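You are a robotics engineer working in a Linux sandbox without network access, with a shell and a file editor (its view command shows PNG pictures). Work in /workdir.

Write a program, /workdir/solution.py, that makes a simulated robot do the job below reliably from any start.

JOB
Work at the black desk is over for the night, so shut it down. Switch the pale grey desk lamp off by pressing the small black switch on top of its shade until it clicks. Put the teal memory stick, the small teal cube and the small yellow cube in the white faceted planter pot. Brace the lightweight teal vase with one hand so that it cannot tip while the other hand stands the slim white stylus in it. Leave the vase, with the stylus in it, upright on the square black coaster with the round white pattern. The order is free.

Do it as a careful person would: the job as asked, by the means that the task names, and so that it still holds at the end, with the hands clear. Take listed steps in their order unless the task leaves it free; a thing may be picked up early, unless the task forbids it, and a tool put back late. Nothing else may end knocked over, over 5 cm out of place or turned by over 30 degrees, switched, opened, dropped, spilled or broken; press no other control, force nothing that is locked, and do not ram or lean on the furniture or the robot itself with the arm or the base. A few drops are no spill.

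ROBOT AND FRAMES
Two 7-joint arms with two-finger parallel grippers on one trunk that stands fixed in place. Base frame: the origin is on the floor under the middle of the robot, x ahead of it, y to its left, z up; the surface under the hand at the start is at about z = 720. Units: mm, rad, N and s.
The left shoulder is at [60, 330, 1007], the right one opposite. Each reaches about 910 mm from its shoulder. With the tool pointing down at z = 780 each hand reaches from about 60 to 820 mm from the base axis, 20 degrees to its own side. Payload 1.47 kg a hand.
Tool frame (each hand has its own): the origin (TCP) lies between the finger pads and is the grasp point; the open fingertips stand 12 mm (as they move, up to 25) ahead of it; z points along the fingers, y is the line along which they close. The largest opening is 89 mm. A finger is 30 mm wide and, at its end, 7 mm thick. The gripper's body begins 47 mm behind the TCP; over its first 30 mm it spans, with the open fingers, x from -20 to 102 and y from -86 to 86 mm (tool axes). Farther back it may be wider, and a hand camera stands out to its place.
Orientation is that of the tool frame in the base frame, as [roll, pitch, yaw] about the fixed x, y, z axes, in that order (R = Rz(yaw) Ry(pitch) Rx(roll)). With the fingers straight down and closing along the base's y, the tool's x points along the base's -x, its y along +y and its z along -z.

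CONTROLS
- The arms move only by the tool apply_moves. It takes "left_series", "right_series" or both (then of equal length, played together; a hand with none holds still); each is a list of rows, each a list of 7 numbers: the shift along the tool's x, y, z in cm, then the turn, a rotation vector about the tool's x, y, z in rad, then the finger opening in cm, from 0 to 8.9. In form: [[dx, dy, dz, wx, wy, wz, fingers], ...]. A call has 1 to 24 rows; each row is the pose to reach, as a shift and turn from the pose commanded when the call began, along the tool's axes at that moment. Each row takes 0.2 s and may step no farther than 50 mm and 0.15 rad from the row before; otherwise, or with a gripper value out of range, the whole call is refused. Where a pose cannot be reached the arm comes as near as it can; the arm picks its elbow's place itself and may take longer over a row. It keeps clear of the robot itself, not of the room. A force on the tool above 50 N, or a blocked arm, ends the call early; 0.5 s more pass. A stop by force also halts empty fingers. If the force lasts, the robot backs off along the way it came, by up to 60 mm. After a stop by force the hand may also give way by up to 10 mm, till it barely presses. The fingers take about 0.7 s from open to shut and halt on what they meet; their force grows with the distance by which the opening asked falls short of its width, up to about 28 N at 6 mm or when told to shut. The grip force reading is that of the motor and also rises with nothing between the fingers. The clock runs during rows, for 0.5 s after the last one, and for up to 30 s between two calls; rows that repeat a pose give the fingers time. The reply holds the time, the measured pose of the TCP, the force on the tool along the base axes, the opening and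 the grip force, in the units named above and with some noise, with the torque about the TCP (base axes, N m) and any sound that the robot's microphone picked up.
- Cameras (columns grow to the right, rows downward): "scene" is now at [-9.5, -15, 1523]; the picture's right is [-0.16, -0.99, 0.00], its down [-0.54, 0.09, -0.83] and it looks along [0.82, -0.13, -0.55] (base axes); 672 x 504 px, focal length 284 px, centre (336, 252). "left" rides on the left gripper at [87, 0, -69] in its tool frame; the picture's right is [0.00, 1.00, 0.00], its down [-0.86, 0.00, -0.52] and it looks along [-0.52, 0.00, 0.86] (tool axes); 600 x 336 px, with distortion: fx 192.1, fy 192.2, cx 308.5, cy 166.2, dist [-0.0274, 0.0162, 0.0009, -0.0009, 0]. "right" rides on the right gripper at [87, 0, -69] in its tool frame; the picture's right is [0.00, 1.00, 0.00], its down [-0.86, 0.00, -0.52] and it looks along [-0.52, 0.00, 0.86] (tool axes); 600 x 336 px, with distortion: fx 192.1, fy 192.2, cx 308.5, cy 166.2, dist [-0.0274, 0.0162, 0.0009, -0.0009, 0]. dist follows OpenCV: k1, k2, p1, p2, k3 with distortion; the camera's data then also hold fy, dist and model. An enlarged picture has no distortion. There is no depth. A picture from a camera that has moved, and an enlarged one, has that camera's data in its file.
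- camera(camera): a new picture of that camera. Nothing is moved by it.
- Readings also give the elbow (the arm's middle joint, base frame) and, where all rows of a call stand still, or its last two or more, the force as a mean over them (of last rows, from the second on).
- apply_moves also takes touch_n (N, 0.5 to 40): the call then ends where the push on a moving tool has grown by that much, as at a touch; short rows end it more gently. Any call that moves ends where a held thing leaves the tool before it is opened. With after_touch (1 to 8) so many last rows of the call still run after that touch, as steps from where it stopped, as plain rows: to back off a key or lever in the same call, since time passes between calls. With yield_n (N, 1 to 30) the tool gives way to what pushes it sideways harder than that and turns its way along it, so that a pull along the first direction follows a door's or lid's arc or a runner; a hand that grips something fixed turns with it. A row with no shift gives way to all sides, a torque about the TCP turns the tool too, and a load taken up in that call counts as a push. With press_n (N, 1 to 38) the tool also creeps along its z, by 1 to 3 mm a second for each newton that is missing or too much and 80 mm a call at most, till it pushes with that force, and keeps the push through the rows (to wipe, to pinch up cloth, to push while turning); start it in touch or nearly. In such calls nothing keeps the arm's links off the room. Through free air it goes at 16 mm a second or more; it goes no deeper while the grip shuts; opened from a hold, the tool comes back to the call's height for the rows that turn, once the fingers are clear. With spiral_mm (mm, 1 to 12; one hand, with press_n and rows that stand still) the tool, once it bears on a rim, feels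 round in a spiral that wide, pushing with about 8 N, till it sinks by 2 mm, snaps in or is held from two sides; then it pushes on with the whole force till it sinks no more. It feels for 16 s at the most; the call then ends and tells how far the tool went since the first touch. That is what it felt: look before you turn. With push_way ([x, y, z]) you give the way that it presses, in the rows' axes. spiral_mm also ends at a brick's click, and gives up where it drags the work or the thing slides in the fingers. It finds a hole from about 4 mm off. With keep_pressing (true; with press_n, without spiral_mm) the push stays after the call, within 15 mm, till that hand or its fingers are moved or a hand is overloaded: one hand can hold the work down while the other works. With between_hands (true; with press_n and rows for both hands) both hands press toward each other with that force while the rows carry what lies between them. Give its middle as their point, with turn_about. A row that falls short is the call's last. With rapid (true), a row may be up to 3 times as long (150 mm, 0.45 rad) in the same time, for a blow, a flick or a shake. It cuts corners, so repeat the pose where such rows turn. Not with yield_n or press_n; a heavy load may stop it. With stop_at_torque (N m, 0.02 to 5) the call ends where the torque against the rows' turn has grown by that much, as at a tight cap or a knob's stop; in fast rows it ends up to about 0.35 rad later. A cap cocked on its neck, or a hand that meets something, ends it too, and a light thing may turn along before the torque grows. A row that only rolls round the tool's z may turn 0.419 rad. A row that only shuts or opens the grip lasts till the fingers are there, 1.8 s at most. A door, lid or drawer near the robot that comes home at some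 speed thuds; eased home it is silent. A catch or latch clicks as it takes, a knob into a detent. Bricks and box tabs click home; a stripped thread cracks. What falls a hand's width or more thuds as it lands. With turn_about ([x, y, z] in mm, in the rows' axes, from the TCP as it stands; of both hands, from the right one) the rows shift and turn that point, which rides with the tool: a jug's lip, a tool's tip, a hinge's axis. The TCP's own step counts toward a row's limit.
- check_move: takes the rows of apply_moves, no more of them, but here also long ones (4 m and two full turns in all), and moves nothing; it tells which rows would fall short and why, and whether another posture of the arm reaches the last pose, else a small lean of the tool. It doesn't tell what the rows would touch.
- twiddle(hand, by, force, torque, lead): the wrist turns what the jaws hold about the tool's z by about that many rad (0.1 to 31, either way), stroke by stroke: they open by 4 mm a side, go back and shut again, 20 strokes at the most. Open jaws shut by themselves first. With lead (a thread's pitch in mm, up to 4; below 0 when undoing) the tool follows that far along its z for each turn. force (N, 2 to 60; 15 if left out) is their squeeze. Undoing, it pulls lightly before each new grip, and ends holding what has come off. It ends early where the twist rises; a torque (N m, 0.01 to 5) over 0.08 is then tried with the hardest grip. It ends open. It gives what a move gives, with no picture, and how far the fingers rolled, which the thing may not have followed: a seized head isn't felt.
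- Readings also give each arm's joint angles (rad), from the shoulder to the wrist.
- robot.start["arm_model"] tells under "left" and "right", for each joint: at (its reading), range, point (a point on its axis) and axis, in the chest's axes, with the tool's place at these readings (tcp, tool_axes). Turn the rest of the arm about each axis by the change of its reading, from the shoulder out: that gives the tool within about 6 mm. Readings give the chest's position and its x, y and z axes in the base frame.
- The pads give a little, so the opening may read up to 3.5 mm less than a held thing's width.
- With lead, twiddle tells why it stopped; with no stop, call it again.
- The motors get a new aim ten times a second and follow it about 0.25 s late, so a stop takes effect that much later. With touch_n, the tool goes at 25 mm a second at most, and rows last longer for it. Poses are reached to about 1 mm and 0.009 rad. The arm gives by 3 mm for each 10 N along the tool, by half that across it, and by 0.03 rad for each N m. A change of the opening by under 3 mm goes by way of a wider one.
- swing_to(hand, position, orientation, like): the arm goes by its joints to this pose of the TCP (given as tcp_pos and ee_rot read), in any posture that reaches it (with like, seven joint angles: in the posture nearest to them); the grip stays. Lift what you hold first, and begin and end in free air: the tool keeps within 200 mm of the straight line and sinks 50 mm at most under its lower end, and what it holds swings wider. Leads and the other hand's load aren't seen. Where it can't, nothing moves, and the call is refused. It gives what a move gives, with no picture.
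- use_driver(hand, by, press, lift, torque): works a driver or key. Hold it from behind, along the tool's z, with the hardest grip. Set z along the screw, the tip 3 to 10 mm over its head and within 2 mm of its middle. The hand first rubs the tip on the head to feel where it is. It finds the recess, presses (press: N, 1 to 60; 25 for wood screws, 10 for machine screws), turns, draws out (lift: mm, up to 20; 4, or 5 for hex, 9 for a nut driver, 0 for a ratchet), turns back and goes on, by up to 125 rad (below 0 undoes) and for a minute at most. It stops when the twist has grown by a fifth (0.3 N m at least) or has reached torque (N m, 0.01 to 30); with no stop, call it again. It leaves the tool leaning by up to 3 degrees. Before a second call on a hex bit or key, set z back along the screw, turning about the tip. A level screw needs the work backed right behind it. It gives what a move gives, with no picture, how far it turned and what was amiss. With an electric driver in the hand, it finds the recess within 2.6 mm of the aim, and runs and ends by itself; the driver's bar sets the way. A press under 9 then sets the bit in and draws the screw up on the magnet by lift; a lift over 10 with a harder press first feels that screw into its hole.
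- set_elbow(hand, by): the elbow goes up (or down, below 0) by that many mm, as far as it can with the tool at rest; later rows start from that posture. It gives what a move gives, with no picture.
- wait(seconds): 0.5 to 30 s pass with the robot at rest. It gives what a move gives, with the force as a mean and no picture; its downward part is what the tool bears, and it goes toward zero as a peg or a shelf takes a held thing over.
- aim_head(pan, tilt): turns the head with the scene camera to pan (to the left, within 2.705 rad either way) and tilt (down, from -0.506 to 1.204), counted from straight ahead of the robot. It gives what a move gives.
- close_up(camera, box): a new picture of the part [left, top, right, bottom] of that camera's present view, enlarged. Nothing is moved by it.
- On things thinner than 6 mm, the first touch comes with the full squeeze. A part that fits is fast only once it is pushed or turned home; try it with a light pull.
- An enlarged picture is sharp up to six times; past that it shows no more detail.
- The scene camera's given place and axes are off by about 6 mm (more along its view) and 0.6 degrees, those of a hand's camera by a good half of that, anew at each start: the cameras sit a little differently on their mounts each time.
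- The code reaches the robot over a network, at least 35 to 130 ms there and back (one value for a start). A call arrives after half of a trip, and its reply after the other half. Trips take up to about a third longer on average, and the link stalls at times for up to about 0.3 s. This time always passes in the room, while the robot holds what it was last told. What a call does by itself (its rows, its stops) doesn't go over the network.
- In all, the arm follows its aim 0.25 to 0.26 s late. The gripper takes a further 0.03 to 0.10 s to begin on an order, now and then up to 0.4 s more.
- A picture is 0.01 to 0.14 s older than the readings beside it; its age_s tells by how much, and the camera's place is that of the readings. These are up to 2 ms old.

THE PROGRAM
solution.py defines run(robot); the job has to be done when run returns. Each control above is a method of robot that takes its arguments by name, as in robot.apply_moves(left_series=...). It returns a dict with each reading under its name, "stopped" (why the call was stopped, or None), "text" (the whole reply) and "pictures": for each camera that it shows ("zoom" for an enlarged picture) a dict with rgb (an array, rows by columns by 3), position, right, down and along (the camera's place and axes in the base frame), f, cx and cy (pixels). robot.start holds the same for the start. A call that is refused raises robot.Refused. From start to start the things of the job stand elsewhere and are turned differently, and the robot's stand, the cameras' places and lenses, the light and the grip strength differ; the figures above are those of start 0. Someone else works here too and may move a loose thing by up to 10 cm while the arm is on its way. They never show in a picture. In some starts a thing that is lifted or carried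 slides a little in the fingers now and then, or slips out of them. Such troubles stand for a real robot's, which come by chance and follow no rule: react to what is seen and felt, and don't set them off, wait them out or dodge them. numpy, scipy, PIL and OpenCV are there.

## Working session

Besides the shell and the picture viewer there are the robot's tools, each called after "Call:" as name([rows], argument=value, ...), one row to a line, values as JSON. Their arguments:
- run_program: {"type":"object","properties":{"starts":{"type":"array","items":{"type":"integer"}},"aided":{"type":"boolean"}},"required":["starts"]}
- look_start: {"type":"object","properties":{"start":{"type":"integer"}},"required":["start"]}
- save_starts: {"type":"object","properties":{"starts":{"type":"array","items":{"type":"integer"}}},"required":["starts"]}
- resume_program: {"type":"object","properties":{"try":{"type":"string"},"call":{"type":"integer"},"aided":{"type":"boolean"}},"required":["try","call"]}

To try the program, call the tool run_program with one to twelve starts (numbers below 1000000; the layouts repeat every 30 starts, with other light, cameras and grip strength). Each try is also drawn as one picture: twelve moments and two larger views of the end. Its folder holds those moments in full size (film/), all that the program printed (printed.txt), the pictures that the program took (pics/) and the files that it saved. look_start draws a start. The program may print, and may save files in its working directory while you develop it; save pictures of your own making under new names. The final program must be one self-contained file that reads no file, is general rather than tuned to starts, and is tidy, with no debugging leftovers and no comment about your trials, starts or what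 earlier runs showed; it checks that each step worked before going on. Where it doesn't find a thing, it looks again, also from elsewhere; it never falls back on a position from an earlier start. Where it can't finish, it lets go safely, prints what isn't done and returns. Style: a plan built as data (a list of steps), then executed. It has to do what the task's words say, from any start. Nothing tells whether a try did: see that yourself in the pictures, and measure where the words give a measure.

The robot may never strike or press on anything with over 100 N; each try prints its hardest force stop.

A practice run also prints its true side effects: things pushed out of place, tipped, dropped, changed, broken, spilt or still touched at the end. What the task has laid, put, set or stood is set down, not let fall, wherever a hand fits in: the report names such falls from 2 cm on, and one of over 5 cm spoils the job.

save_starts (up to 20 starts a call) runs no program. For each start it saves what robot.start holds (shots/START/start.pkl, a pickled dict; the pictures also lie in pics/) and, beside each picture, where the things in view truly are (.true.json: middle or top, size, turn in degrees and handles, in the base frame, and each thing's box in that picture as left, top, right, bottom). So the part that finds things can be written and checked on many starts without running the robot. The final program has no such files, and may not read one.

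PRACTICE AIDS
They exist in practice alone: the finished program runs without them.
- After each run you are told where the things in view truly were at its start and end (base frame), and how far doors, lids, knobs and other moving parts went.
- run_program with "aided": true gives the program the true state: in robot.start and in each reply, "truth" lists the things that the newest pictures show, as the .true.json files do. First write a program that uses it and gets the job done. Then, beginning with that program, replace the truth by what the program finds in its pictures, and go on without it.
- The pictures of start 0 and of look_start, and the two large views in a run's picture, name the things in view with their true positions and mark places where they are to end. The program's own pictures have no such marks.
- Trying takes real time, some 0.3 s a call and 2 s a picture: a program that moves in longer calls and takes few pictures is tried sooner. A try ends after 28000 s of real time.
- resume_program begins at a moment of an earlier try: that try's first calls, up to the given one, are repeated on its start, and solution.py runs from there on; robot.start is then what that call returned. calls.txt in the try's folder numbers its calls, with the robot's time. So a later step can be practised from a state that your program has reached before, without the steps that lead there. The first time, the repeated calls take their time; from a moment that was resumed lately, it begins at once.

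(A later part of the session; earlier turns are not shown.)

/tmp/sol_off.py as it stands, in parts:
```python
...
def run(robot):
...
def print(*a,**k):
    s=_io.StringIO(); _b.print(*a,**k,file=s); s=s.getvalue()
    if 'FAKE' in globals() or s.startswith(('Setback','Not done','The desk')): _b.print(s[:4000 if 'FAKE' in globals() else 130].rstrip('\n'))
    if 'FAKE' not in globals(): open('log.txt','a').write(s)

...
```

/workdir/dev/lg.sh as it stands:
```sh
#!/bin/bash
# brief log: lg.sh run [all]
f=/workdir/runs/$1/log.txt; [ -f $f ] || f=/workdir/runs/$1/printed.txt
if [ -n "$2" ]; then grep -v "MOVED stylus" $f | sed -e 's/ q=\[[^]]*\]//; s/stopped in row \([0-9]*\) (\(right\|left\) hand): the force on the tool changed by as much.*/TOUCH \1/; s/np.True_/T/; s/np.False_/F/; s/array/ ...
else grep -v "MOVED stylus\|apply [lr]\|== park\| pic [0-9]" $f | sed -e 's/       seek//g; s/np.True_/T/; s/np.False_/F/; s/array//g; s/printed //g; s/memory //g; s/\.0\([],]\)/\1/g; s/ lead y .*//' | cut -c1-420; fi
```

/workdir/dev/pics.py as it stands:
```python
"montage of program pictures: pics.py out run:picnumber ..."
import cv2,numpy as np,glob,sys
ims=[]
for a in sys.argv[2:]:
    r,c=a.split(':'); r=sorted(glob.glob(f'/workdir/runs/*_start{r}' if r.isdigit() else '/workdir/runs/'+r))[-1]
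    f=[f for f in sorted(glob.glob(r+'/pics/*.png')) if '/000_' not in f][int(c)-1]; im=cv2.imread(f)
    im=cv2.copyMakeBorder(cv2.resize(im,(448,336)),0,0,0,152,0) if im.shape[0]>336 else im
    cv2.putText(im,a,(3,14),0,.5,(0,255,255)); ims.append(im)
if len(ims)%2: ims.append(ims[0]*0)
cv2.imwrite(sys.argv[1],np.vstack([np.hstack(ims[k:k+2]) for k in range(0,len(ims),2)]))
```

```bash
cd /workdir; dev/lg.sh 014_start101 all 330 | sed -n '/== stow teal/,$p' | grep -v "pic [0-9]*$" | sed 's/       seek//g' | head -130
```

```text
== stow teal cube
== pick teal cube  
  [24] t=57.7 (28+35s) apply r8 [332.0, -27.8, 830.5] F=[-0.2, 0.3, 0.3] w=39.7  
 vase 0.41 planter 0.21 teal cube 0.94    >> glance teal cube [330.0, -29.0] 11 err [-0.9, -0.0] -0 lead y [-1.0, 0.0, 4.0, 2.0, 4.0, 5.0, 2.0]
  [26] t=60.3 (1+6s) apply r4 [329.0, -27.0, 770.4] F=[0.0, -0.1, 0.0] w=39.7  
  [27] t=62.3 (0+5s) apply r7 [330.5, -29.6, 755.7] F=[-0.2, -0.1, -0.1] w=39.7  
  [28] t=63.2 (0+3s) apply r1 [330.5, -29.6, 755.6] F=[0.25, 0.12, 0.14] w=22.2  
  [29] t=64.5 (0+7s) apply r4 [330.4, -30.0, 789.8] F=[0.0, -0.4, 0.0] w=22.2  
  [30] t=71.3 (1+24s) apply r24 [444.6, -76.4, 877.1] F=[-0.1, 0.2, 0.1] w=22.2  
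  [31] t=75.1 (0+15s) apply r16 [576.5, -86.1, 851.6] F=[0.2, 0.0, 0.1] w=22.2  
 vase 0.06 planter 0.86    >> glance planter [576.0, -94.0] 42 err [-0.3, -1.1] 0
  [33] t=77.2 (1+7s) apply r3 [571.0, -116.5, 836.2] F=[0.3, 0.8, 0.0] w=22.2  
  [34] t=82.4 (0+19s) apply r23 [576.5, -93.6, 777.9] F=[0.3, -1.2, 0.0] w=22.2  
  [35] t=83.3 (0+5s) apply r1 [576.4, -93.6, 778.0] F=[0.18, -0.01, 0.04] w=28.9  
  [36] t=85.7 (0+6s) apply r9 [576.7, -87.1, 851.7] F=[0.1, -0.2, -0.6] w=28.9  
    >> seen_in_planter (T, [('printed planter', [576.0, -93.0, 752.0], 0), ('test cube', [580.0, -94.0, 735.0], 0), ('test cube', [404.0, -33.0, 731.0], 90)])
== stow yellow cube
== pick yellow cube  
  [38] t=88.8 (2+7s) apply r5 [405.3, -30.5, 827.6] F=[-0.1, 0.8, -0.1] w=39.9  
 vase 0.01 planter 0.75 yellow cube 0.84    >> glance yellow cube [403.0, -33.0] -16 err [-0.9, -0.1] -2 lead y [-1.0, 0.0, 1.0, 2.0, 4.0, 5.0, 2.0]
  [40] t=91.7 (2+7s) apply r4 [401.0, -32.6, 773.7] F=[-1.1, 0.0, -0.6] w=39.9  
  [41] t=93.9 (0+6s) apply r8 [404.5, -34.4, 754.9] F=[0.4, 0.6, -0.2] w=39.9  
  [42] t=95.0 (0+4s) apply r1 [404.5, -34.5, 754.9] F=[0.01, 0.05, 0.03] w=21.9  
  [43] t=96.5 (0+5s) apply r4 [403.8, -33.8, 790.1] F=[0.7, -0.4, -0.4] w=21.9  
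  [44] t=99.3 (1+8s) apply r6 [576.4, -90.3, 849.4] F=[-0.8, -1.0, -0.3] w=21.9  
 vase 0.05 planter 0.87    >> glance planter [576.0, -93.0] -8 err [-0.3, -0.4] -0
  [46] t=101.5 (1+7s) apply r3 [569.9, -116.4, 838.5] F=[-0.1, 0.8, -0.1] w=21.9  
  [47] t=106.8 (0+21s) apply r24 [576.1, -94.0, 781.9] F=[0.1, -0.5, 0.6] w=21.9 TOUCH 24
  [48] t=107.8 (0+8s) apply r1 [576.0, -94.0, 781.4] F=[0.01, -0.03, -0.12] w=29.3  
  [49] t=110.1 (0+8s) apply r9 [576.8, -88.4, 852.0] F=[-0.7, -0.6, -0.2] w=29.3  
    >> seen_in_planter (T, [('printed planter', [576.0, -93.0, 752.0], 0), ('test cube', [586.0, -103.0, 735.0], 0), ('test cube', [576.0, -75.0, 742.0], 68)])
== stow memory stick
== pick memory stick  
  [51] t=115.2 (2+14s) apply r13 [410.1, -134.8, 820.1] F=[0.2, -0.2, -0.7] w=35.8  
 vase 0.05 planter 0.17 memory stick 0.95    >> glance memory stick [411.0, -137.0] 170 err [-0.2, -0.1] 0 lead y [-1.0, 0.0, 1.0, 2.0, 4.0, 5.0, 2.0]
  [53] t=118.0 (2+8s) apply r4 [412.0, -136.9, 759.5] F=[-0.4, 1.1, -0.1] w=35.8  
  [54] t=120.3 (0+8s) apply r7 [410.2, -137.2, 744.6] F=[-0.3, -1.3, 1.4] w=35.8 TOUCH 7
  [55] t=121.0 (0+4s) apply r1 [410.2, -137.1, 745.6] F=[1.1, 0.6, 0.6] w=35.8  
  [56] t=122.2 (0+5s) apply r1 [410.2, -137.3, 745.6] F=[-0.04, -0.04, 0.09] w=18.2  
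  [57] t=123.5 (0+9s) apply r4 [410.8, -137.3, 781.2] F=[-0.1, -0.2, -0.4] w=18.2  
  [58] t=129.1 (1+19s) apply r18 [581.8, -88.3, 850.6] F=[0.2, 0.4, 0.8] w=18.2  
 vase 0.13 planter 0.91    >> glance planter [576.0, -94.0] 42 err [0.0, -0.6] 0
  [60] t=131.3 (1+9s) apply r3 [557.3, -108.2, 837.7] F=[-0.5, 0.4, 0.1] w=18.2  
  [61] t=136.6 (0+23s) apply r24 [577.4, -92.5, 778.0] F=[0.9, -0.3, 1.4] w=18.2  
      MOVED test cube2 [576.0, -75.0, 742.0] -> [576.0, -78.0, 740.0]
  [62] t=137.6 (0+9s) apply r1 [577.1, -92.6, 776.9] F=[-0.44, 0.0, 1.4] w=25.0  
  [63] t=139.9 (0+9s) apply r9 [581.7, -89.3, 850.9] F=[-0.1, -0.2, 0.5] w=25.0  
      MOVED memory stick [584.0, -90.0, 753.0] -> [585.0, -89.0, 750.0]
      MOVED test cube2 [575.0, -76.0, 740.0] -> [575.0, -80.0, 735.0]
    >> seen_in_planter (T, [('memory stick', [585.0, -89.0, 750.0], 0), ('printed planter', [577.0, -92.0, 752.0], 0)])
== stand_stylus
== carry_vase [ 441. -110.  720.]
  [65] t=157.9 (19+41s) apply r16 [502.6, -259.9, 837.2] F=[0.0, 0.5, 0.4] w=25.0  
  [66] t=159.6 (0+5s) apply r1 [502.7, -259.9, 837.3] F=[0.24, 0.09, 0.08] w=88.8  
 planter 0.19 vase 0.96    >> glance vase [537.0, -319.0] 0 err [0.7, -0.3] -0
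  [68] t=162.3 (1+8s) apply r6 [534.7, -318.3, 810.9] F=[0.4, -0.2, 0.4] w=88.8  
  [69] t=163.7 (0+4s) apply r4 [535.6, -315.3, 787.2] F=[0.1, -0.1, 0.4] w=88.8  
  [70] t=165.1 (0+9s) apply r1 [535.7, -315.3, 787.2] F=[-0.03, -0.05, 0.37] w=81.9  
  [71] t=166.2 (0+6s) apply r3 [535.2, -317.7, 804.5] F=[0.8, -0.5, -0.3] w=81.9  
  [72] t=168.2 (0+7s) apply r3 [510.1, -263.7, 806.3] F=[1.4, 0.0, 0.4] w=0.1 stopped in row 3 (right hand): the held thing left the tool; the commanded pose is now the measured one 
Setback: the right hand did not arrive: stopped in row 3 (right hand): the held thing left the tool; the commanded pose is now the measured one.
== recover
  [73] t=169.7 (0+6s) apply r1 [510.2, -263.7, 806.3] F=[-0.24, 0.13, 0.0] w=88.9  
  [74] t=171.5 (0+4s) apply r6 [478.6, -209.5, 850.1] F=[-0.6, 1.0, 1.0] w=88.9  
== park left
== park right
  [75] t=172.7 (0+3s) apply r1 [478.7, -209.1, 850.1] F=[0.1, -0.12, 0.05] w=39.8  
  [76] t=176.1 (1+9s) apply r8 [330.5, -327.5, 1050.3] F=[0.0, -0.7, -0.2] w=39.8  
 vase 0.98 planter 0.95 coaster 0.98 stylus 0.99 yellow cube 0.27 teal cube 0.43 memory stick 0.44    >> survey vase [538.0, -313.0] 0 err [-1.2, 1.3] -0; planter [577.0, -92.0] 43 err [-0.4, 0.5] -0; coaster [640.0, -210.0] 0 err [-0.0, -0.0] -0; stylu
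== stand_stylus
== carry_vase [ 406. -110.  720.]
  [78] t=193.7 (17+37s) apply r8 [501.8, -257.2, 836.8] F=[1.4, 0.6, 0.3] w=39.8  
  [79] t=195.2 (0+4s) apply r1 [501.9, -256.9, 836.9] F=[0.06, 0.26, 0.05] w=88.7  
 planter 0.20 vase 0.97    >> glance vase [539.0, -314.0] 0 err [0.3, -0.0] -0
  [81] t=197.8 (1+6s) apply r6 [538.2, -311.9, 809.1] F=[0.0, 0.7, 1.6] w=88.7  
  [82] t=199.2 (0+3s) apply r4 [537.8, -311.7, 786.0] F=[-0.3, -0.8, -0.3] w=88.7  
  [83] t=200.8 (0+6s) apply r1 [537.7, -311.8, 786.2] F=[-0.16, 0.12, 0.22] w=81.6  
  [84] t=202.2 (0+5s) apply r3 [537.9, -311.8, 805.5] F=[-0.8, 1.0, -1.3] w=81.6  
  [85] t=203.3 (0+5s) apply r3 [505.3, -260.8, 805.7] F=[0.0, -0.4, -1.2] w=81.6  
  [86] t=204.8 (0+6s) apply r5 [454.1, -184.2, 803.6] F=[0.1, -0.3, -1.7] w=81.6  
  [87] t=206.4 (0+7s) apply r5 [404.2, -106.3, 806.2] F=[-0.7, 0.5, -1.5] w=81.6  
  [88] t=209.4 (0+13s) apply r13 [403.5, -106.8, 786.6] F=[0.3, 0.4, -0.1] w=81.6 TOUCH 13
  [89] t=210.4 (0+4s) apply r1 [403.5, -106.8, 786.6] F=[0.0, -0.3, 0.02] w=89.0  
  [90] t=212.9 (0+7s) apply r10 [371.4, -51.0, 835.6] F=[0.1, -0.4, 0.3] w=89.0  
== pick stylus  
  [91] t=219.5 (1+17s) apply r24 [405.4, -191.9, 874.8] F=[0.2, -0.1, 0.2] w=26.9  
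  [92] t=221.1 (0+6s) apply r5 [267.2, -317.5, 823.4] F=[-0.8, 0.2, 0.4] w=26.9  
 vase 0.32 planter 0.18 stylus 0.94    >> glance stylus [325.0, -260.0] 48 err [-0.9, -0.9] -1 lead y [3.0, 4.0, 4.0, 2.0, 5.0, 5.0, 2.0]
  [94] t=224.9 (2+7s) apply r5 [280.5, -312.9, 760.9] F=[-0.2, 0.4, -0.3] w=26.9  
  [95] t=226.6 (0+6s) apply r7 [280.3, -310.7, 751.8] F=[-0.3, -0.7, 0.7] w=26.9 TOUCH 6
  [96] t=227.3 (0+4s) apply r1 [280.0, -310.6, 753.0] F=[-0.3, 0.0, -0.3] w=26.9  
  [97] t=228.5 (0+6s) apply r1 [279.9, -310.6, 753.5] F=[-0.84, 0.17, 1.87] w=0.0  
Setback: the right fingers missed the stylus.
== recover
  [98] t=229.7 (0+8s) apply r1 [279.9, -310.6, 752.8] F=[-0.95, 0.01, 2.36] w=8.3  
  [99] t=231.5 (0+8s) apply r6 [270.1, -321.8, 837.6] F=[-0.6, -0.5, 0.1] w=8.3  
== park left
== park right
  [100] t=234.5 (3+7s) apply r6 [329.8, -330.1, 1048.9] F=[0.3, -0.1, 0.5] w=8.3  
 vase 0.98 planter 0.95 coaster 0.98 stylus 1.00 yellow cube 0.27 teal cube 0.31 memory stick 0.44    >> survey vase [404.0, -106.0] 0 err [-0.8, 2.7] -0; planter [577.0, -92.0] 44 err [-0.4, 0.3] -0; coaster [640.0, -210.0] 0 err [-0.0, -0.2] -0; stylu
== stand_stylus
== pick stylus  
  [102] t=249.6 (15+38s) apply r6 [268.4, -319.2, 823.8] F=[0.4, 0.2, -0.4] w=27.0  
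 vase 0.42 planter 0.07 stylus 0.99    >> glance stylus [303.0, -246.0] 67 err [-0.2, -0.6] 0 lead y [3.0, 0.0, 3.0, 2.0, 5.0, 5.0, 2.0]
  [104] t=253.3 (2+8s) apply r5 [276.7, -308.2, 761.7] F=[0.7, 0.5, 0.4] w=27.0  
  [105] t=255.5 (0+7s) apply r7 [278.4, -307.6, 747.5] F=[-0.5, 0.1, 1.4] w=27.0 TOUCH 7
  [106] t=256.3 (0+4s) apply r1 [277.9, -306.3, 748.8] F=[-0.3, -0.4, -0.1] w=27.0  
  [107] t=257.4 (0+6s) apply r1 [277.9, -306.3, 748.7] F=[-0.08, -0.1, 0.03] w=8.4  
  [108] t=258.9 (0+6s) apply r4 [276.8, -307.6, 783.3] F=[0.7, 0.0, -0.1] w=8.4  
  [109] t=266.3 (2+29s) apply r24 [480.8, -148.0, 1009.1] F=[-0.1, -0.3, -0.8] w=8.4  
  [110] t=267.6 (0+8s) apply r4 [407.1, -131.1, 1015.3] F=[0.2, 0.4, 0.1] w=8.4  
       posture off by 0.14
== brace_vase 
  [111] t=268.9 (0+4s) apply l1 [327.2, 330.4, 1229.5] F=[0.08, -0.25, 0.2] w=40.2  
  [112] t=275.6 (2+22s) apply l24 [327.6, 62.8, 983.9] F=[-0.2, 0.6, -0.2] w=40.2  
  [113] t=278.8 (0+11s) apply l13 [328.2, -104.8, 826.7] F=[0.4, 0.9, -0.3] w=40.2  
  [114] t=280.0 (0+3s) apply l1 [328.1, -104.9, 826.5] F=[0.03, 0.15, 0.32] w=88.7  
 planter 0.61 vase 0.96    >> glance vase [405.0, -109.0] 0 err [0.1, 0.5] -0
  [116] t=282.6 (1+9s) apply l6 [402.8, -109.0, 813.8] F=[0.0, 0.3, 0.0] w=88.7  
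  [117] t=284.3 (0+10s) apply l1 [403.6, -109.1, 816.6] F=[-0.19, 0.83, 3.69] w=63.5  
== lower_stylus [-140.    0.   54.] [-1.  0.  0.]
    >> sight_stylus (([ 404.9, -108.7,  840. ]), 'tip', ([-140.4,    0.2,   54.4]), ([-134.1,    0.2,   58.6]), 'down', ([-0.98,  0.  ,  0.21]), ([-0.97,  0.  ,  0.23]), 'middle', ([ 402.4, -104.4,  955. ]), [('printed vase', [405.0, -109.0, 780.0], 0), ('stylus', [402.0, -105.0, 949.0], 91)])
  [119] t=285.6 (0+9s) apply r3 [410.5, -136.9, 996.4] F=[0.2, 0.2, -0.6] w=8.4  
  [120] t=288.4 (0+16s) apply r11 [409.4, -136.1, 963.8] F=[-0.2, 0.6, -0.6] w=8.4  
  [121] t=292.6 (0+16s) apply r18 [409.4, -136.9, 877.7] F=[-0.4, 0.2, -0.2] w=8.4  
  [122] t=294.2 (0+10s) apply r13 [409.7, -136.9, 873.5] F=[-0.6, 0.0, 1.2] w=8.4 TOUCH 6
  [123] t=295.2 (0+5s) apply r1 [409.7, -136.9, 873.4] F=[0.06, -0.04, 0.06] w=28.4  
  [124] t=296.3 (0+7s) apply r3 [415.8, -171.5, 880.3] F=[-0.7, 1.0, 0.4] w=28.4  
  [125] t=297.3 (0+4s) apply l1 [403.6, -109.4, 816.3] F=[-0.02, 0.16, 0.4] w=88.6  
  [126] t=298.9 (0+3s) apply l5 [329.1, -109.7, 832.1] F=[0.4, -0.8, -0.2] w=88.6  
```

```bash
cd /workdir; python3 - <<'E'
import json,glob,subprocess
n=[json.loads(l) for l in open(f'/workdir/runs/014_start101/state.jsonl')]
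a=[f"101:{x['pic']}" for x in n if x['what']==['glance','right','stylus']]
subprocess.run(['python3','dev/pics.py','/tmp/m.png',*a])
for r in (99,101,100):
  n=[json.loads(l) for l in open(f'/workdir/runs/014_start{r}/state.jsonl')]
  print(r,[(x['time'],x['what'][0],[(t['name'][10:],t.get('now')) for t in x.get('truth',[]) if 'lamp' in t['name']]) for x in n if any('lamp' in t['name'] for t in x.get('truth',[]))])
E
grep -n "MOVED stylus" runs/014_start101/log.txt | head -3
```

```text
99 [(12.4, 'sight_switch', [('switch', -0.0), ('head', 28.0), ('arm', -25.0)]), (15.6, 'sight_switch', [('switch', -0.0), ('head', 28.0), ('arm', -25.0)]), (15.6, 'align_desk', [('switch', -0.0), ('head', 28.0), ('arm', -25.0)]), (19.3, 'lamp_glow', [('head', 28.0), ('arm', -25.0)]), (26.1, 'lamp_glow', [('head', 28.7), ('arm', -23.5)]), (31.1, 'survey', [('head', 28.7)])]
101 [(12.6, 'sight_switch', [('switch', -0.0), ('head', 28.0), ('arm', -25.0)]), (16.2, 'sight_switch', [('switch', -0.0), ('head', 28.0), ('arm', -25.0)]), (16.2, 'align_desk', [('switch', -0.0), ('head', 28.0), ('arm', -25.0)]), (21.0, 'lamp_glow', [('head', 28.0), ('arm', -25.0)]), (27.8, 'lamp_glow', [('head', 29.8), ('arm', -24.2)])]
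100 [(13.1, 'sight_switch', [('switch', -0.0), ('head', 28.0), ('arm', -25.0)]), (16.6, 'sight_switch', [('switch', -0.0), ('head', 28.0), ('arm', -25.0)]), (16.6, 'align_desk', [('switch', -0.0), ('head', 28.0), ('arm', -25.0)]), (20.9, 'lamp_glow', [('head', 28.0), ('arm', -25.0)]), (27.7, 'lamp_glow', [('head', 28.2), ('arm', -24.7)]), (171.7, 'glance', [('head', 28.2)]), (176.3, 'sight_stylus', [('head', 28.2)])]
143:      MOVED stylus [326.0, -259.0, 724.0] -> [323.0, -259.0, 737.0]
147:      MOVED stylus [323.0, -259.0, 737.0] -> [304.0, -246.0, 727.0]
149:      MOVED stylus [304.0, -246.0, 727.0] -> [303.0, -245.0, 724.0]
```

View /tmp/m.png

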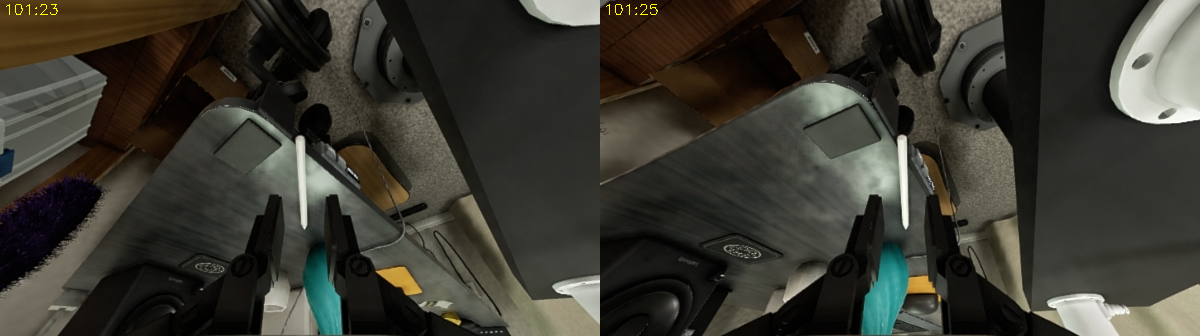

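```bash
cd /workdir; sed -n 136,150p runs/014_start101/log.txt | cut -c1-220; grep -n "TOUCH\|stopped in row" runs/014*/log.txt | grep "w=2[67]\.[0-9]" | sed 's/ q=.*//' | cut -c1-150; sed -n '/^9[3-7]\b/p' runs/014_start101/calls.txt | cut -c1-900
```

```text
  [92] t=221.1 (0+6s) apply r5 [267.2, -317.5, 823.4] F=[-0.8, 0.2, 0.4] w=26.9 q=[1.1, -0.5, -0.9, 2.8, 2.6, -0.6, -0.2]  
  [93] camera right pic 23
       seek vase 0.32       seek planter 0.18       seek stylus 0.94    >> glance stylus [325.0, -260.0] 48 err [-0.9, -0.9] -1 lead y [3.0, 4.0, 4.0, 2.0, 5.0, 5.0, 2.0]
  [94] t=224.9 (2+7s) apply r5 [280.5, -312.9, 760.9] F=[-0.2, 0.4, -0.3] w=26.9 q=[1.6, -0.3, -1.4, 2.8, 2.5, -0.3, -0.2]  
  [95] t=226.6 (0+6s) apply r7 [280.3, -310.7, 751.8] F=[-0.3, -0.7, 0.7] w=26.9 q=[1.7, -0.3, -1.6, 2.8, 2.5, -0.3, -0.2] stopped in row 6 (right hand): the force on the tool changed by as much as was asked; the command
  [96] t=227.3 (0+4s) apply r1 [280.0, -310.6, 753.0] F=[-0.3, 0.0, -0.3] w=26.9 q=[1.6, -0.3, -1.5, 2.8, 2.5, -0.3, -0.2]  
  [97] t=228.5 (0+6s) apply r1 [279.9, -310.6, 753.5] F=[-0.84, 0.17, 1.87] w=0.0 q=[1.6, -0.3, -1.5, 2.8, 2.5, -0.3, -0.2]  
      MOVED stylus [326.0, -259.0, 724.0] -> [323.0, -259.0, 737.0]
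Setback: the right fingers missed the stylus.
== recover
  [98] t=229.7 (0+8s) apply r1 [279.9, -310.6, 752.8] F=[-0.95, 0.01, 2.36] w=8.3 q=[1.6, -0.3, -1.5, 2.8, 2.5, -0.3, -0.2]  
      MOVED stylus [323.0, -259.0, 737.0] -> [304.0, -246.0, 727.0]
  [99] t=231.5 (0+8s) apply r6 [270.1, -321.8, 837.6] F=[-0.6, -0.5, 0.1] w=8.3 q=[1.1, -0.6, -0.9, 2.8, 2.6, -0.6, -0.2]  
      MOVED stylus [304.0, -246.0, 727.0] -> [303.0, -245.0, 724.0]
== park left
runs/014_start100/log.txt:101:  [67] t=145.8 (0+10s) apply r8 [405.4, -171.9, 747.5] F=[0.2, -0.3, 1.4] w=27.3
runs/014_start101/log.txt:140:  [95] t=226.6 (0+6s) apply r7 [280.3, -310.7, 751.8] F=[-0.3, -0.7, 0.7] w=26.9
runs/014_start101/log.txt:161:  [105] t=255.5 (0+7s) apply r7 [278.4, -307.6, 747.5] F=[-0.5, 0.1, 1.4] w=27.0
runs/014_start102/log.txt:117:  [83] t=188.6 (0+10s) apply r8 [434.2, -226.0, 747.8] F=[0.1, -0.7, 0.7] w=26.8
runs/014_start103/log.txt:98:  [66] t=146.8 (0+9s) apply r8 [339.1, -148.0, 747.6] F=[0.3, 1.0, 0.3] w=26.9
runs/014_start105/log.txt:117:  [81] t=174.0 (0+9s) apply r8 [314.4, -242.7, 745.1] F=[0.2, -0.1, 0.5] w=26.9
runs/014_start106/log.txt:118:  [81] t=188.0 (0+9s) apply r8 [471.4, -323.2, 745.1] F=[-0.8, 0.2, 0.5] w=26.7
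runs/014_start109/log.txt:115:  [81] t=176.7 (0+6s) apply r7 [355.1, 0.7, 747.8] F=[0.6, -0.3, -0.3] w=27.0
runs/014_start111/log.txt:117:  [80] t=173.1 (0+8s) apply r8 [353.7, -225.6, 745.2] F=[0.1, 0.0, 0.2] w=26.5
runs/014_start112/log.txt:116:  [80] t=187.5 (0+8s) apply r7 [391.6, -157.2, 747.7] F=[0.0, -1.2, 1.3] w=26.9
runs/014_start114/log.txt:116:  [82] t=181.7 (0+9s) apply r8 [337.6, -166.1, 747.8] F=[0.3, 0.0, 2.4] w=26.8
runs/014_start96/log.txt:120:  [83] t=182.2 (0+9s) apply r8 [333.4, -162.6, 747.6] F=[-0.7, -0.6, 0.7] w=26.5
runs/014_start99/log.txt:141:  [97] t=216.6 (0+7s) apply r8 [251.5, -169.9, 747.7] F=[0.4, -0.1, -0.4] w=26.9
93 221.2 s camera
94 224.9 s apply_moves
95 226.6 s apply_moves
96 227.3 s apply_moves
97 228.5 s apply_moves
```

```bash
cd /workdir; dev/lg.sh 014_start109 all 250 | sed -n '/== stow teal/,/== stand_st/p' | grep -v "pic [0-9]*$" | sed 's/       seek//g' ; dev/lg.sh 014_start99 all 250 | grep -B8 -A22 "^Setback" | grep -v "pic [0-9]*$" | sed 's/       seek//g'; python3 - <<'E'
import json,glob,subprocess
a=[]
for r in (109,103):
  n=[json.loads(l) for l in open(f'/workdir/runs/014_start{r}/state.jsonl')]
  a+=[f"{r}:{x['pic']}" for x in n if x['what'][0] in('seen_in_planter','seen_in_vase')][:4]
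subprocess.run(['python3','dev/pics.py','/tmp/m.png',*a])
E
```

```text
== stow teal cube
== pick teal cube  
  [24] t=57.1 (12+30s) apply r8 [331.3, 89.8, 832.4] F=[-0.5, 0.0, -0.4] w=39.9  
 vase 0.11 planter 0.33 teal cube 0.94    >> glance teal cube [334.0, 86.0] 16 err [-0.6, 0.1] 1 lead y [-4.0, -1.0, -1.0, -0.0, 1.0, 1.0, -1.0]
  [26] t=59.8 (1+6s) apply r5 [335.0, 84.7, 771.8] F=[0.8, 0.3, 0.3] w=39.9  
  [27] t=61.8 (0+5s) apply r7 [333.9, 86.0, 754.8] F=[0.1, -0.7, 0.5] w=39.9  
  [28] t=62.7 (0+3s) apply r1 [334.0, 86.0, 754.7] F=[0.07, -0.06, 0.14] w=21.9  
  [29] t=64.0 (0+6s) apply r4 [333.9, 86.1, 790.6] F=[-0.2, -0.2, -0.9] w=21.9  
  [30] t=67.9 (2+14s) apply r6 [431.2, -18.7, 847.3] F=[-0.3, 0.4, 0.0] w=21.9  
 vase 0.28 planter 0.87    >> glance planter [464.0, -21.0] 41 err [-0.6, 0.3] -0
  [32] t=70.1 (1+9s) apply r3 [463.9, -21.5, 831.2] F=[0.2, -0.5, 0.0] w=21.9  
  [33] t=75.6 (0+22s) apply r24 [465.0, -21.4, 765.8] F=[0.1, 0.4, 0.1] w=21.9  
  [34] t=77.3 (0+8s) apply r1 [464.8, -22.1, 765.0] F=[0.1, -0.01, 0.16] w=28.5  
  [35] t=79.7 (0+7s) apply r9 [434.4, -20.8, 845.7] F=[0.1, -0.4, -0.1] w=28.5  
    >> seen_in_planter (T, [('printed planter', [465.0, -22.0, 752.0], 0), ('test cube', [466.0, -22.0, 735.0], 0), ('test cube', [542.0, -24.0, 731.0], 0)])
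== stow yellow cube
== pick yellow cube  
  [37] t=83.1 (3+10s) apply r4 [541.3, -23.2, 830.7] F=[-0.1, 0.3, 0.0] w=39.9  
 vase 0.63 planter 0.23 yellow cube 0.75    >> glance yellow cube [541.0, -24.0] 10 err [-1.0, 0.1] -4 lead y [-4.0, -1.0, -1.0, -0.0, 1.0, 1.0, -1.0]
  [39] t=85.9 (1+6s) apply r4 [540.2, -23.8, 770.8] F=[0.3, 0.1, 0.0] w=39.9  
  [40] t=87.9 (0+5s) apply r7 [540.9, -24.9, 755.9] F=[0.7, 0.3, -0.4] w=39.9  
  [41] t=89.0 (0+6s) apply r1 [540.8, -24.9, 755.9] F=[-0.29, -0.04, 0.34] w=22.1  
  [42] t=90.4 (0+10s) apply r4 [541.1, -23.3, 789.9] F=[0.0, 0.7, -0.2] w=22.1  
  [43] t=93.5 (2+12s) apply r5 [435.2, -33.2, 846.8] F=[-0.3, 0.0, -0.9] w=22.1  
 vase 0.50 planter 0.89    >> glance planter [464.0, -21.0] 41 err [-1.3, 0.5] -0
  [45] t=95.6 (1+8s) apply r3 [464.0, -20.8, 832.1] F=[0.1, 0.2, -0.2] w=22.1  
  [46] t=100.1 (0+20s) apply r24 [463.6, -20.4, 781.5] F=[-0.4, 0.1, 0.8] w=22.1 TOUCH 20
  [47] t=101.1 (0+4s) apply r1 [463.4, -20.8, 781.3] F=[-0.2, -0.06, 0.31] w=28.6  
  [48] t=103.2 (0+9s) apply r8 [434.0, -31.8, 847.7] F=[-0.1, 0.5, 0.2] w=28.6  
    >> seen_in_planter (T, [('printed planter', [465.0, -22.0, 752.0], 0), ('test cube', [467.0, -22.0, 735.0], 0), ('test cube', [466.0, -20.0, 757.0], 0)])
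== stow memory stick
== pick memory stick  
  [50] t=107.3 (3+10s) apply r6 [393.6, 72.1, 819.6] F=[0.8, 0.2, -0.9] w=36.0  
 vase 0.24 planter 0.76 memory stick 0.95    >> glance memory stick [388.0, 66.0] 43 err [-2.2, -0.4] -0 lead y [-5.0, -2.0, -1.0, -0.0, 1.0, 1.0, -1.0]
  [52] t=110.6 (2+7s) apply r4 [393.3, 71.4, 762.0] F=[-0.6, -0.4, 0.2] w=36.0  
  [53] t=113.1 (0+11s) apply r8 [392.8, 68.7, 744.6] F=[0.0, -0.1, 0.7] w=36.0 TOUCH 8
  [54] t=113.8 (0+7s) apply r1 [392.7, 68.7, 744.6] F=[-0.5, 0.2, 0.5] w=36.0  
  [55] t=115.0 (0+7s) apply r1 [392.6, 68.9, 745.3] F=[-0.57, 0.42, 1.41] w=17.9  
  [56] t=116.5 (0+7s) apply r4 [393.0, 70.5, 780.1] F=[0.3, -0.3, -0.8] w=17.9  
  [57] t=123.0 (4+24s) apply r22 [487.0, -13.6, 847.3] F=[0.7, -0.3, 0.4] w=17.9  
 vase 0.65 planter 0.86    >> glance planter [464.0, -22.0] 41 err [-1.1, -0.2] -0
  [59] t=125.3 (3+8s) apply r3 [458.8, -25.2, 830.7] F=[-0.1, 0.4, 0.3] w=17.9  
  [60] t=129.1 (0+16s) apply r24 [457.2, -23.6, 793.2] F=[0.3, -0.2, 1.5] w=17.9 TOUCH 16
  [61] t=130.1 (0+6s) apply r1 [457.2, -23.6, 793.2] F=[0.16, -0.03, 0.14] w=24.7  
  [62] t=132.1 (0+12s) apply r7 [487.5, -15.8, 845.8] F=[-0.2, -0.1, 0.4] w=24.7  
    >> seen_in_planter (T, [('memory stick', [460.0, -19.0, 772.0], 0), ('printed planter', [465.0, -22.0, 752.0], 0)])
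== stand_stylus
 planter 0.16 vase 0.96    >> glance vase [437.0, -230.0] 0 err [-0.2, -0.4] -0
  [69] t=153.1 (1+6s) apply r5 [434.5, -227.5, 809.9] F=[-0.9, -0.1, -0.1] w=88.8  
  [70] t=154.6 (0+4s) apply r4 [435.9, -228.3, 786.6] F=[-0.4, 0.6, 0.3] w=88.8  
  [71] t=156.2 (0+9s) apply r1 [436.1, -229.0, 787.0] F=[-0.01, -0.24, 0.1] w=81.7  
  [72] t=157.4 (0+8s) apply r3 [436.4, -227.9, 805.8] F=[-0.2, 0.6, -0.1] w=81.7  
  [73] t=158.6 (0+4s) apply r3 [402.0, -187.3, 806.1] F=[0.0, -0.2, -0.4] w=81.7  
  [74] t=160.8 (0+10s) apply r4 [352.5, -126.7, 805.5] F=[-0.1, 0.6, 0.6] w=0.2 stopped in row 4 (right hand): the held thing left the tool; the commanded pose is now the measured one 
Setback: the right hand did not arrive: stopped in row 4 (right hand): the held thing left the tool; the commanded pose is now the measured one.
== recover
  [75] t=162.3 (0+4s) apply r1 [352.5, -126.8, 805.5] F=[-0.28, -0.11, 0.09] w=88.1  
  [76] t=164.1 (0+5s) apply r6 [320.5, -71.3, 848.5] F=[-0.1, -0.6, 0.2] w=88.1  
== park left
== park right
  [77] t=165.3 (0+3s) apply r1 [320.5, -70.4, 848.8] F=[-0.15, 0.07, -0.06] w=39.6  
  [78] t=169.5 (1+13s) apply r9 [331.3, -328.5, 1049.0] F=[0.8, 0.0, -0.8] w=39.6  
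 vase 0.98 planter 0.94 coaster 0.99 stylus 0.95 yellow cube 0.28 teal cube 0.31 memory stick 0.42    >> survey vase [384.0, -178.0] 0 err [1.2, -1.5] -0; planter [456.0, -7
== stand_stylus
== carry_vase [288. -55. 720.]
  [80] t=183.9 (13+28s) apply r10 [330.6, -139.9, 841.9] F=[0.3, -0.3, 0.3] w=39.6  
  [81] t=185.5 (0+4s) apply r1 [330.9, -140.0, 842.0] F=[-0.12, 0.13, -0.32] w=88.8  
 planter 0.83 vase 0.97    >> glance vase [382.0, -177.0] 0 err [-0.7, -0.1] -0
  [83] t=188.1 (1+6s) apply r5 [381.0, -172.6, 806.0] F=[0.2, 0.2, 0.0] w=88.8  
  [84] t=190.2 (0+6s) apply r4 [379.9, -174.9, 788.5] F=[0.4, 0.1, -0.3] w=88.8  
  [85] t=191.7 (0+7s) apply r1 [380.4, -175.0, 788.6] F=[0.03, 0.09, -0.02] w=81.1  
  [86] t=193.0 (0+6s) apply r3 [380.1, -177.0, 804.3] F=[1.0, 0.4, 0.6] w=81.1  
  [87] t=194.0 (0+4s) apply r2 [356.7, -145.0, 803.9] F=[0.9, 0.7, 0.3] w=81.1  
  [88] t=195.2 (0+5s) apply r3 [322.1, -97.6, 805.0] F=[0.3, -0.3, -0.7] w=81.1  
  [89] t=196.4 (0+4s) apply r3 [285.7, -50.3, 807.1] F=[-0.1, -0.2, -1.0] w=81.1  
```

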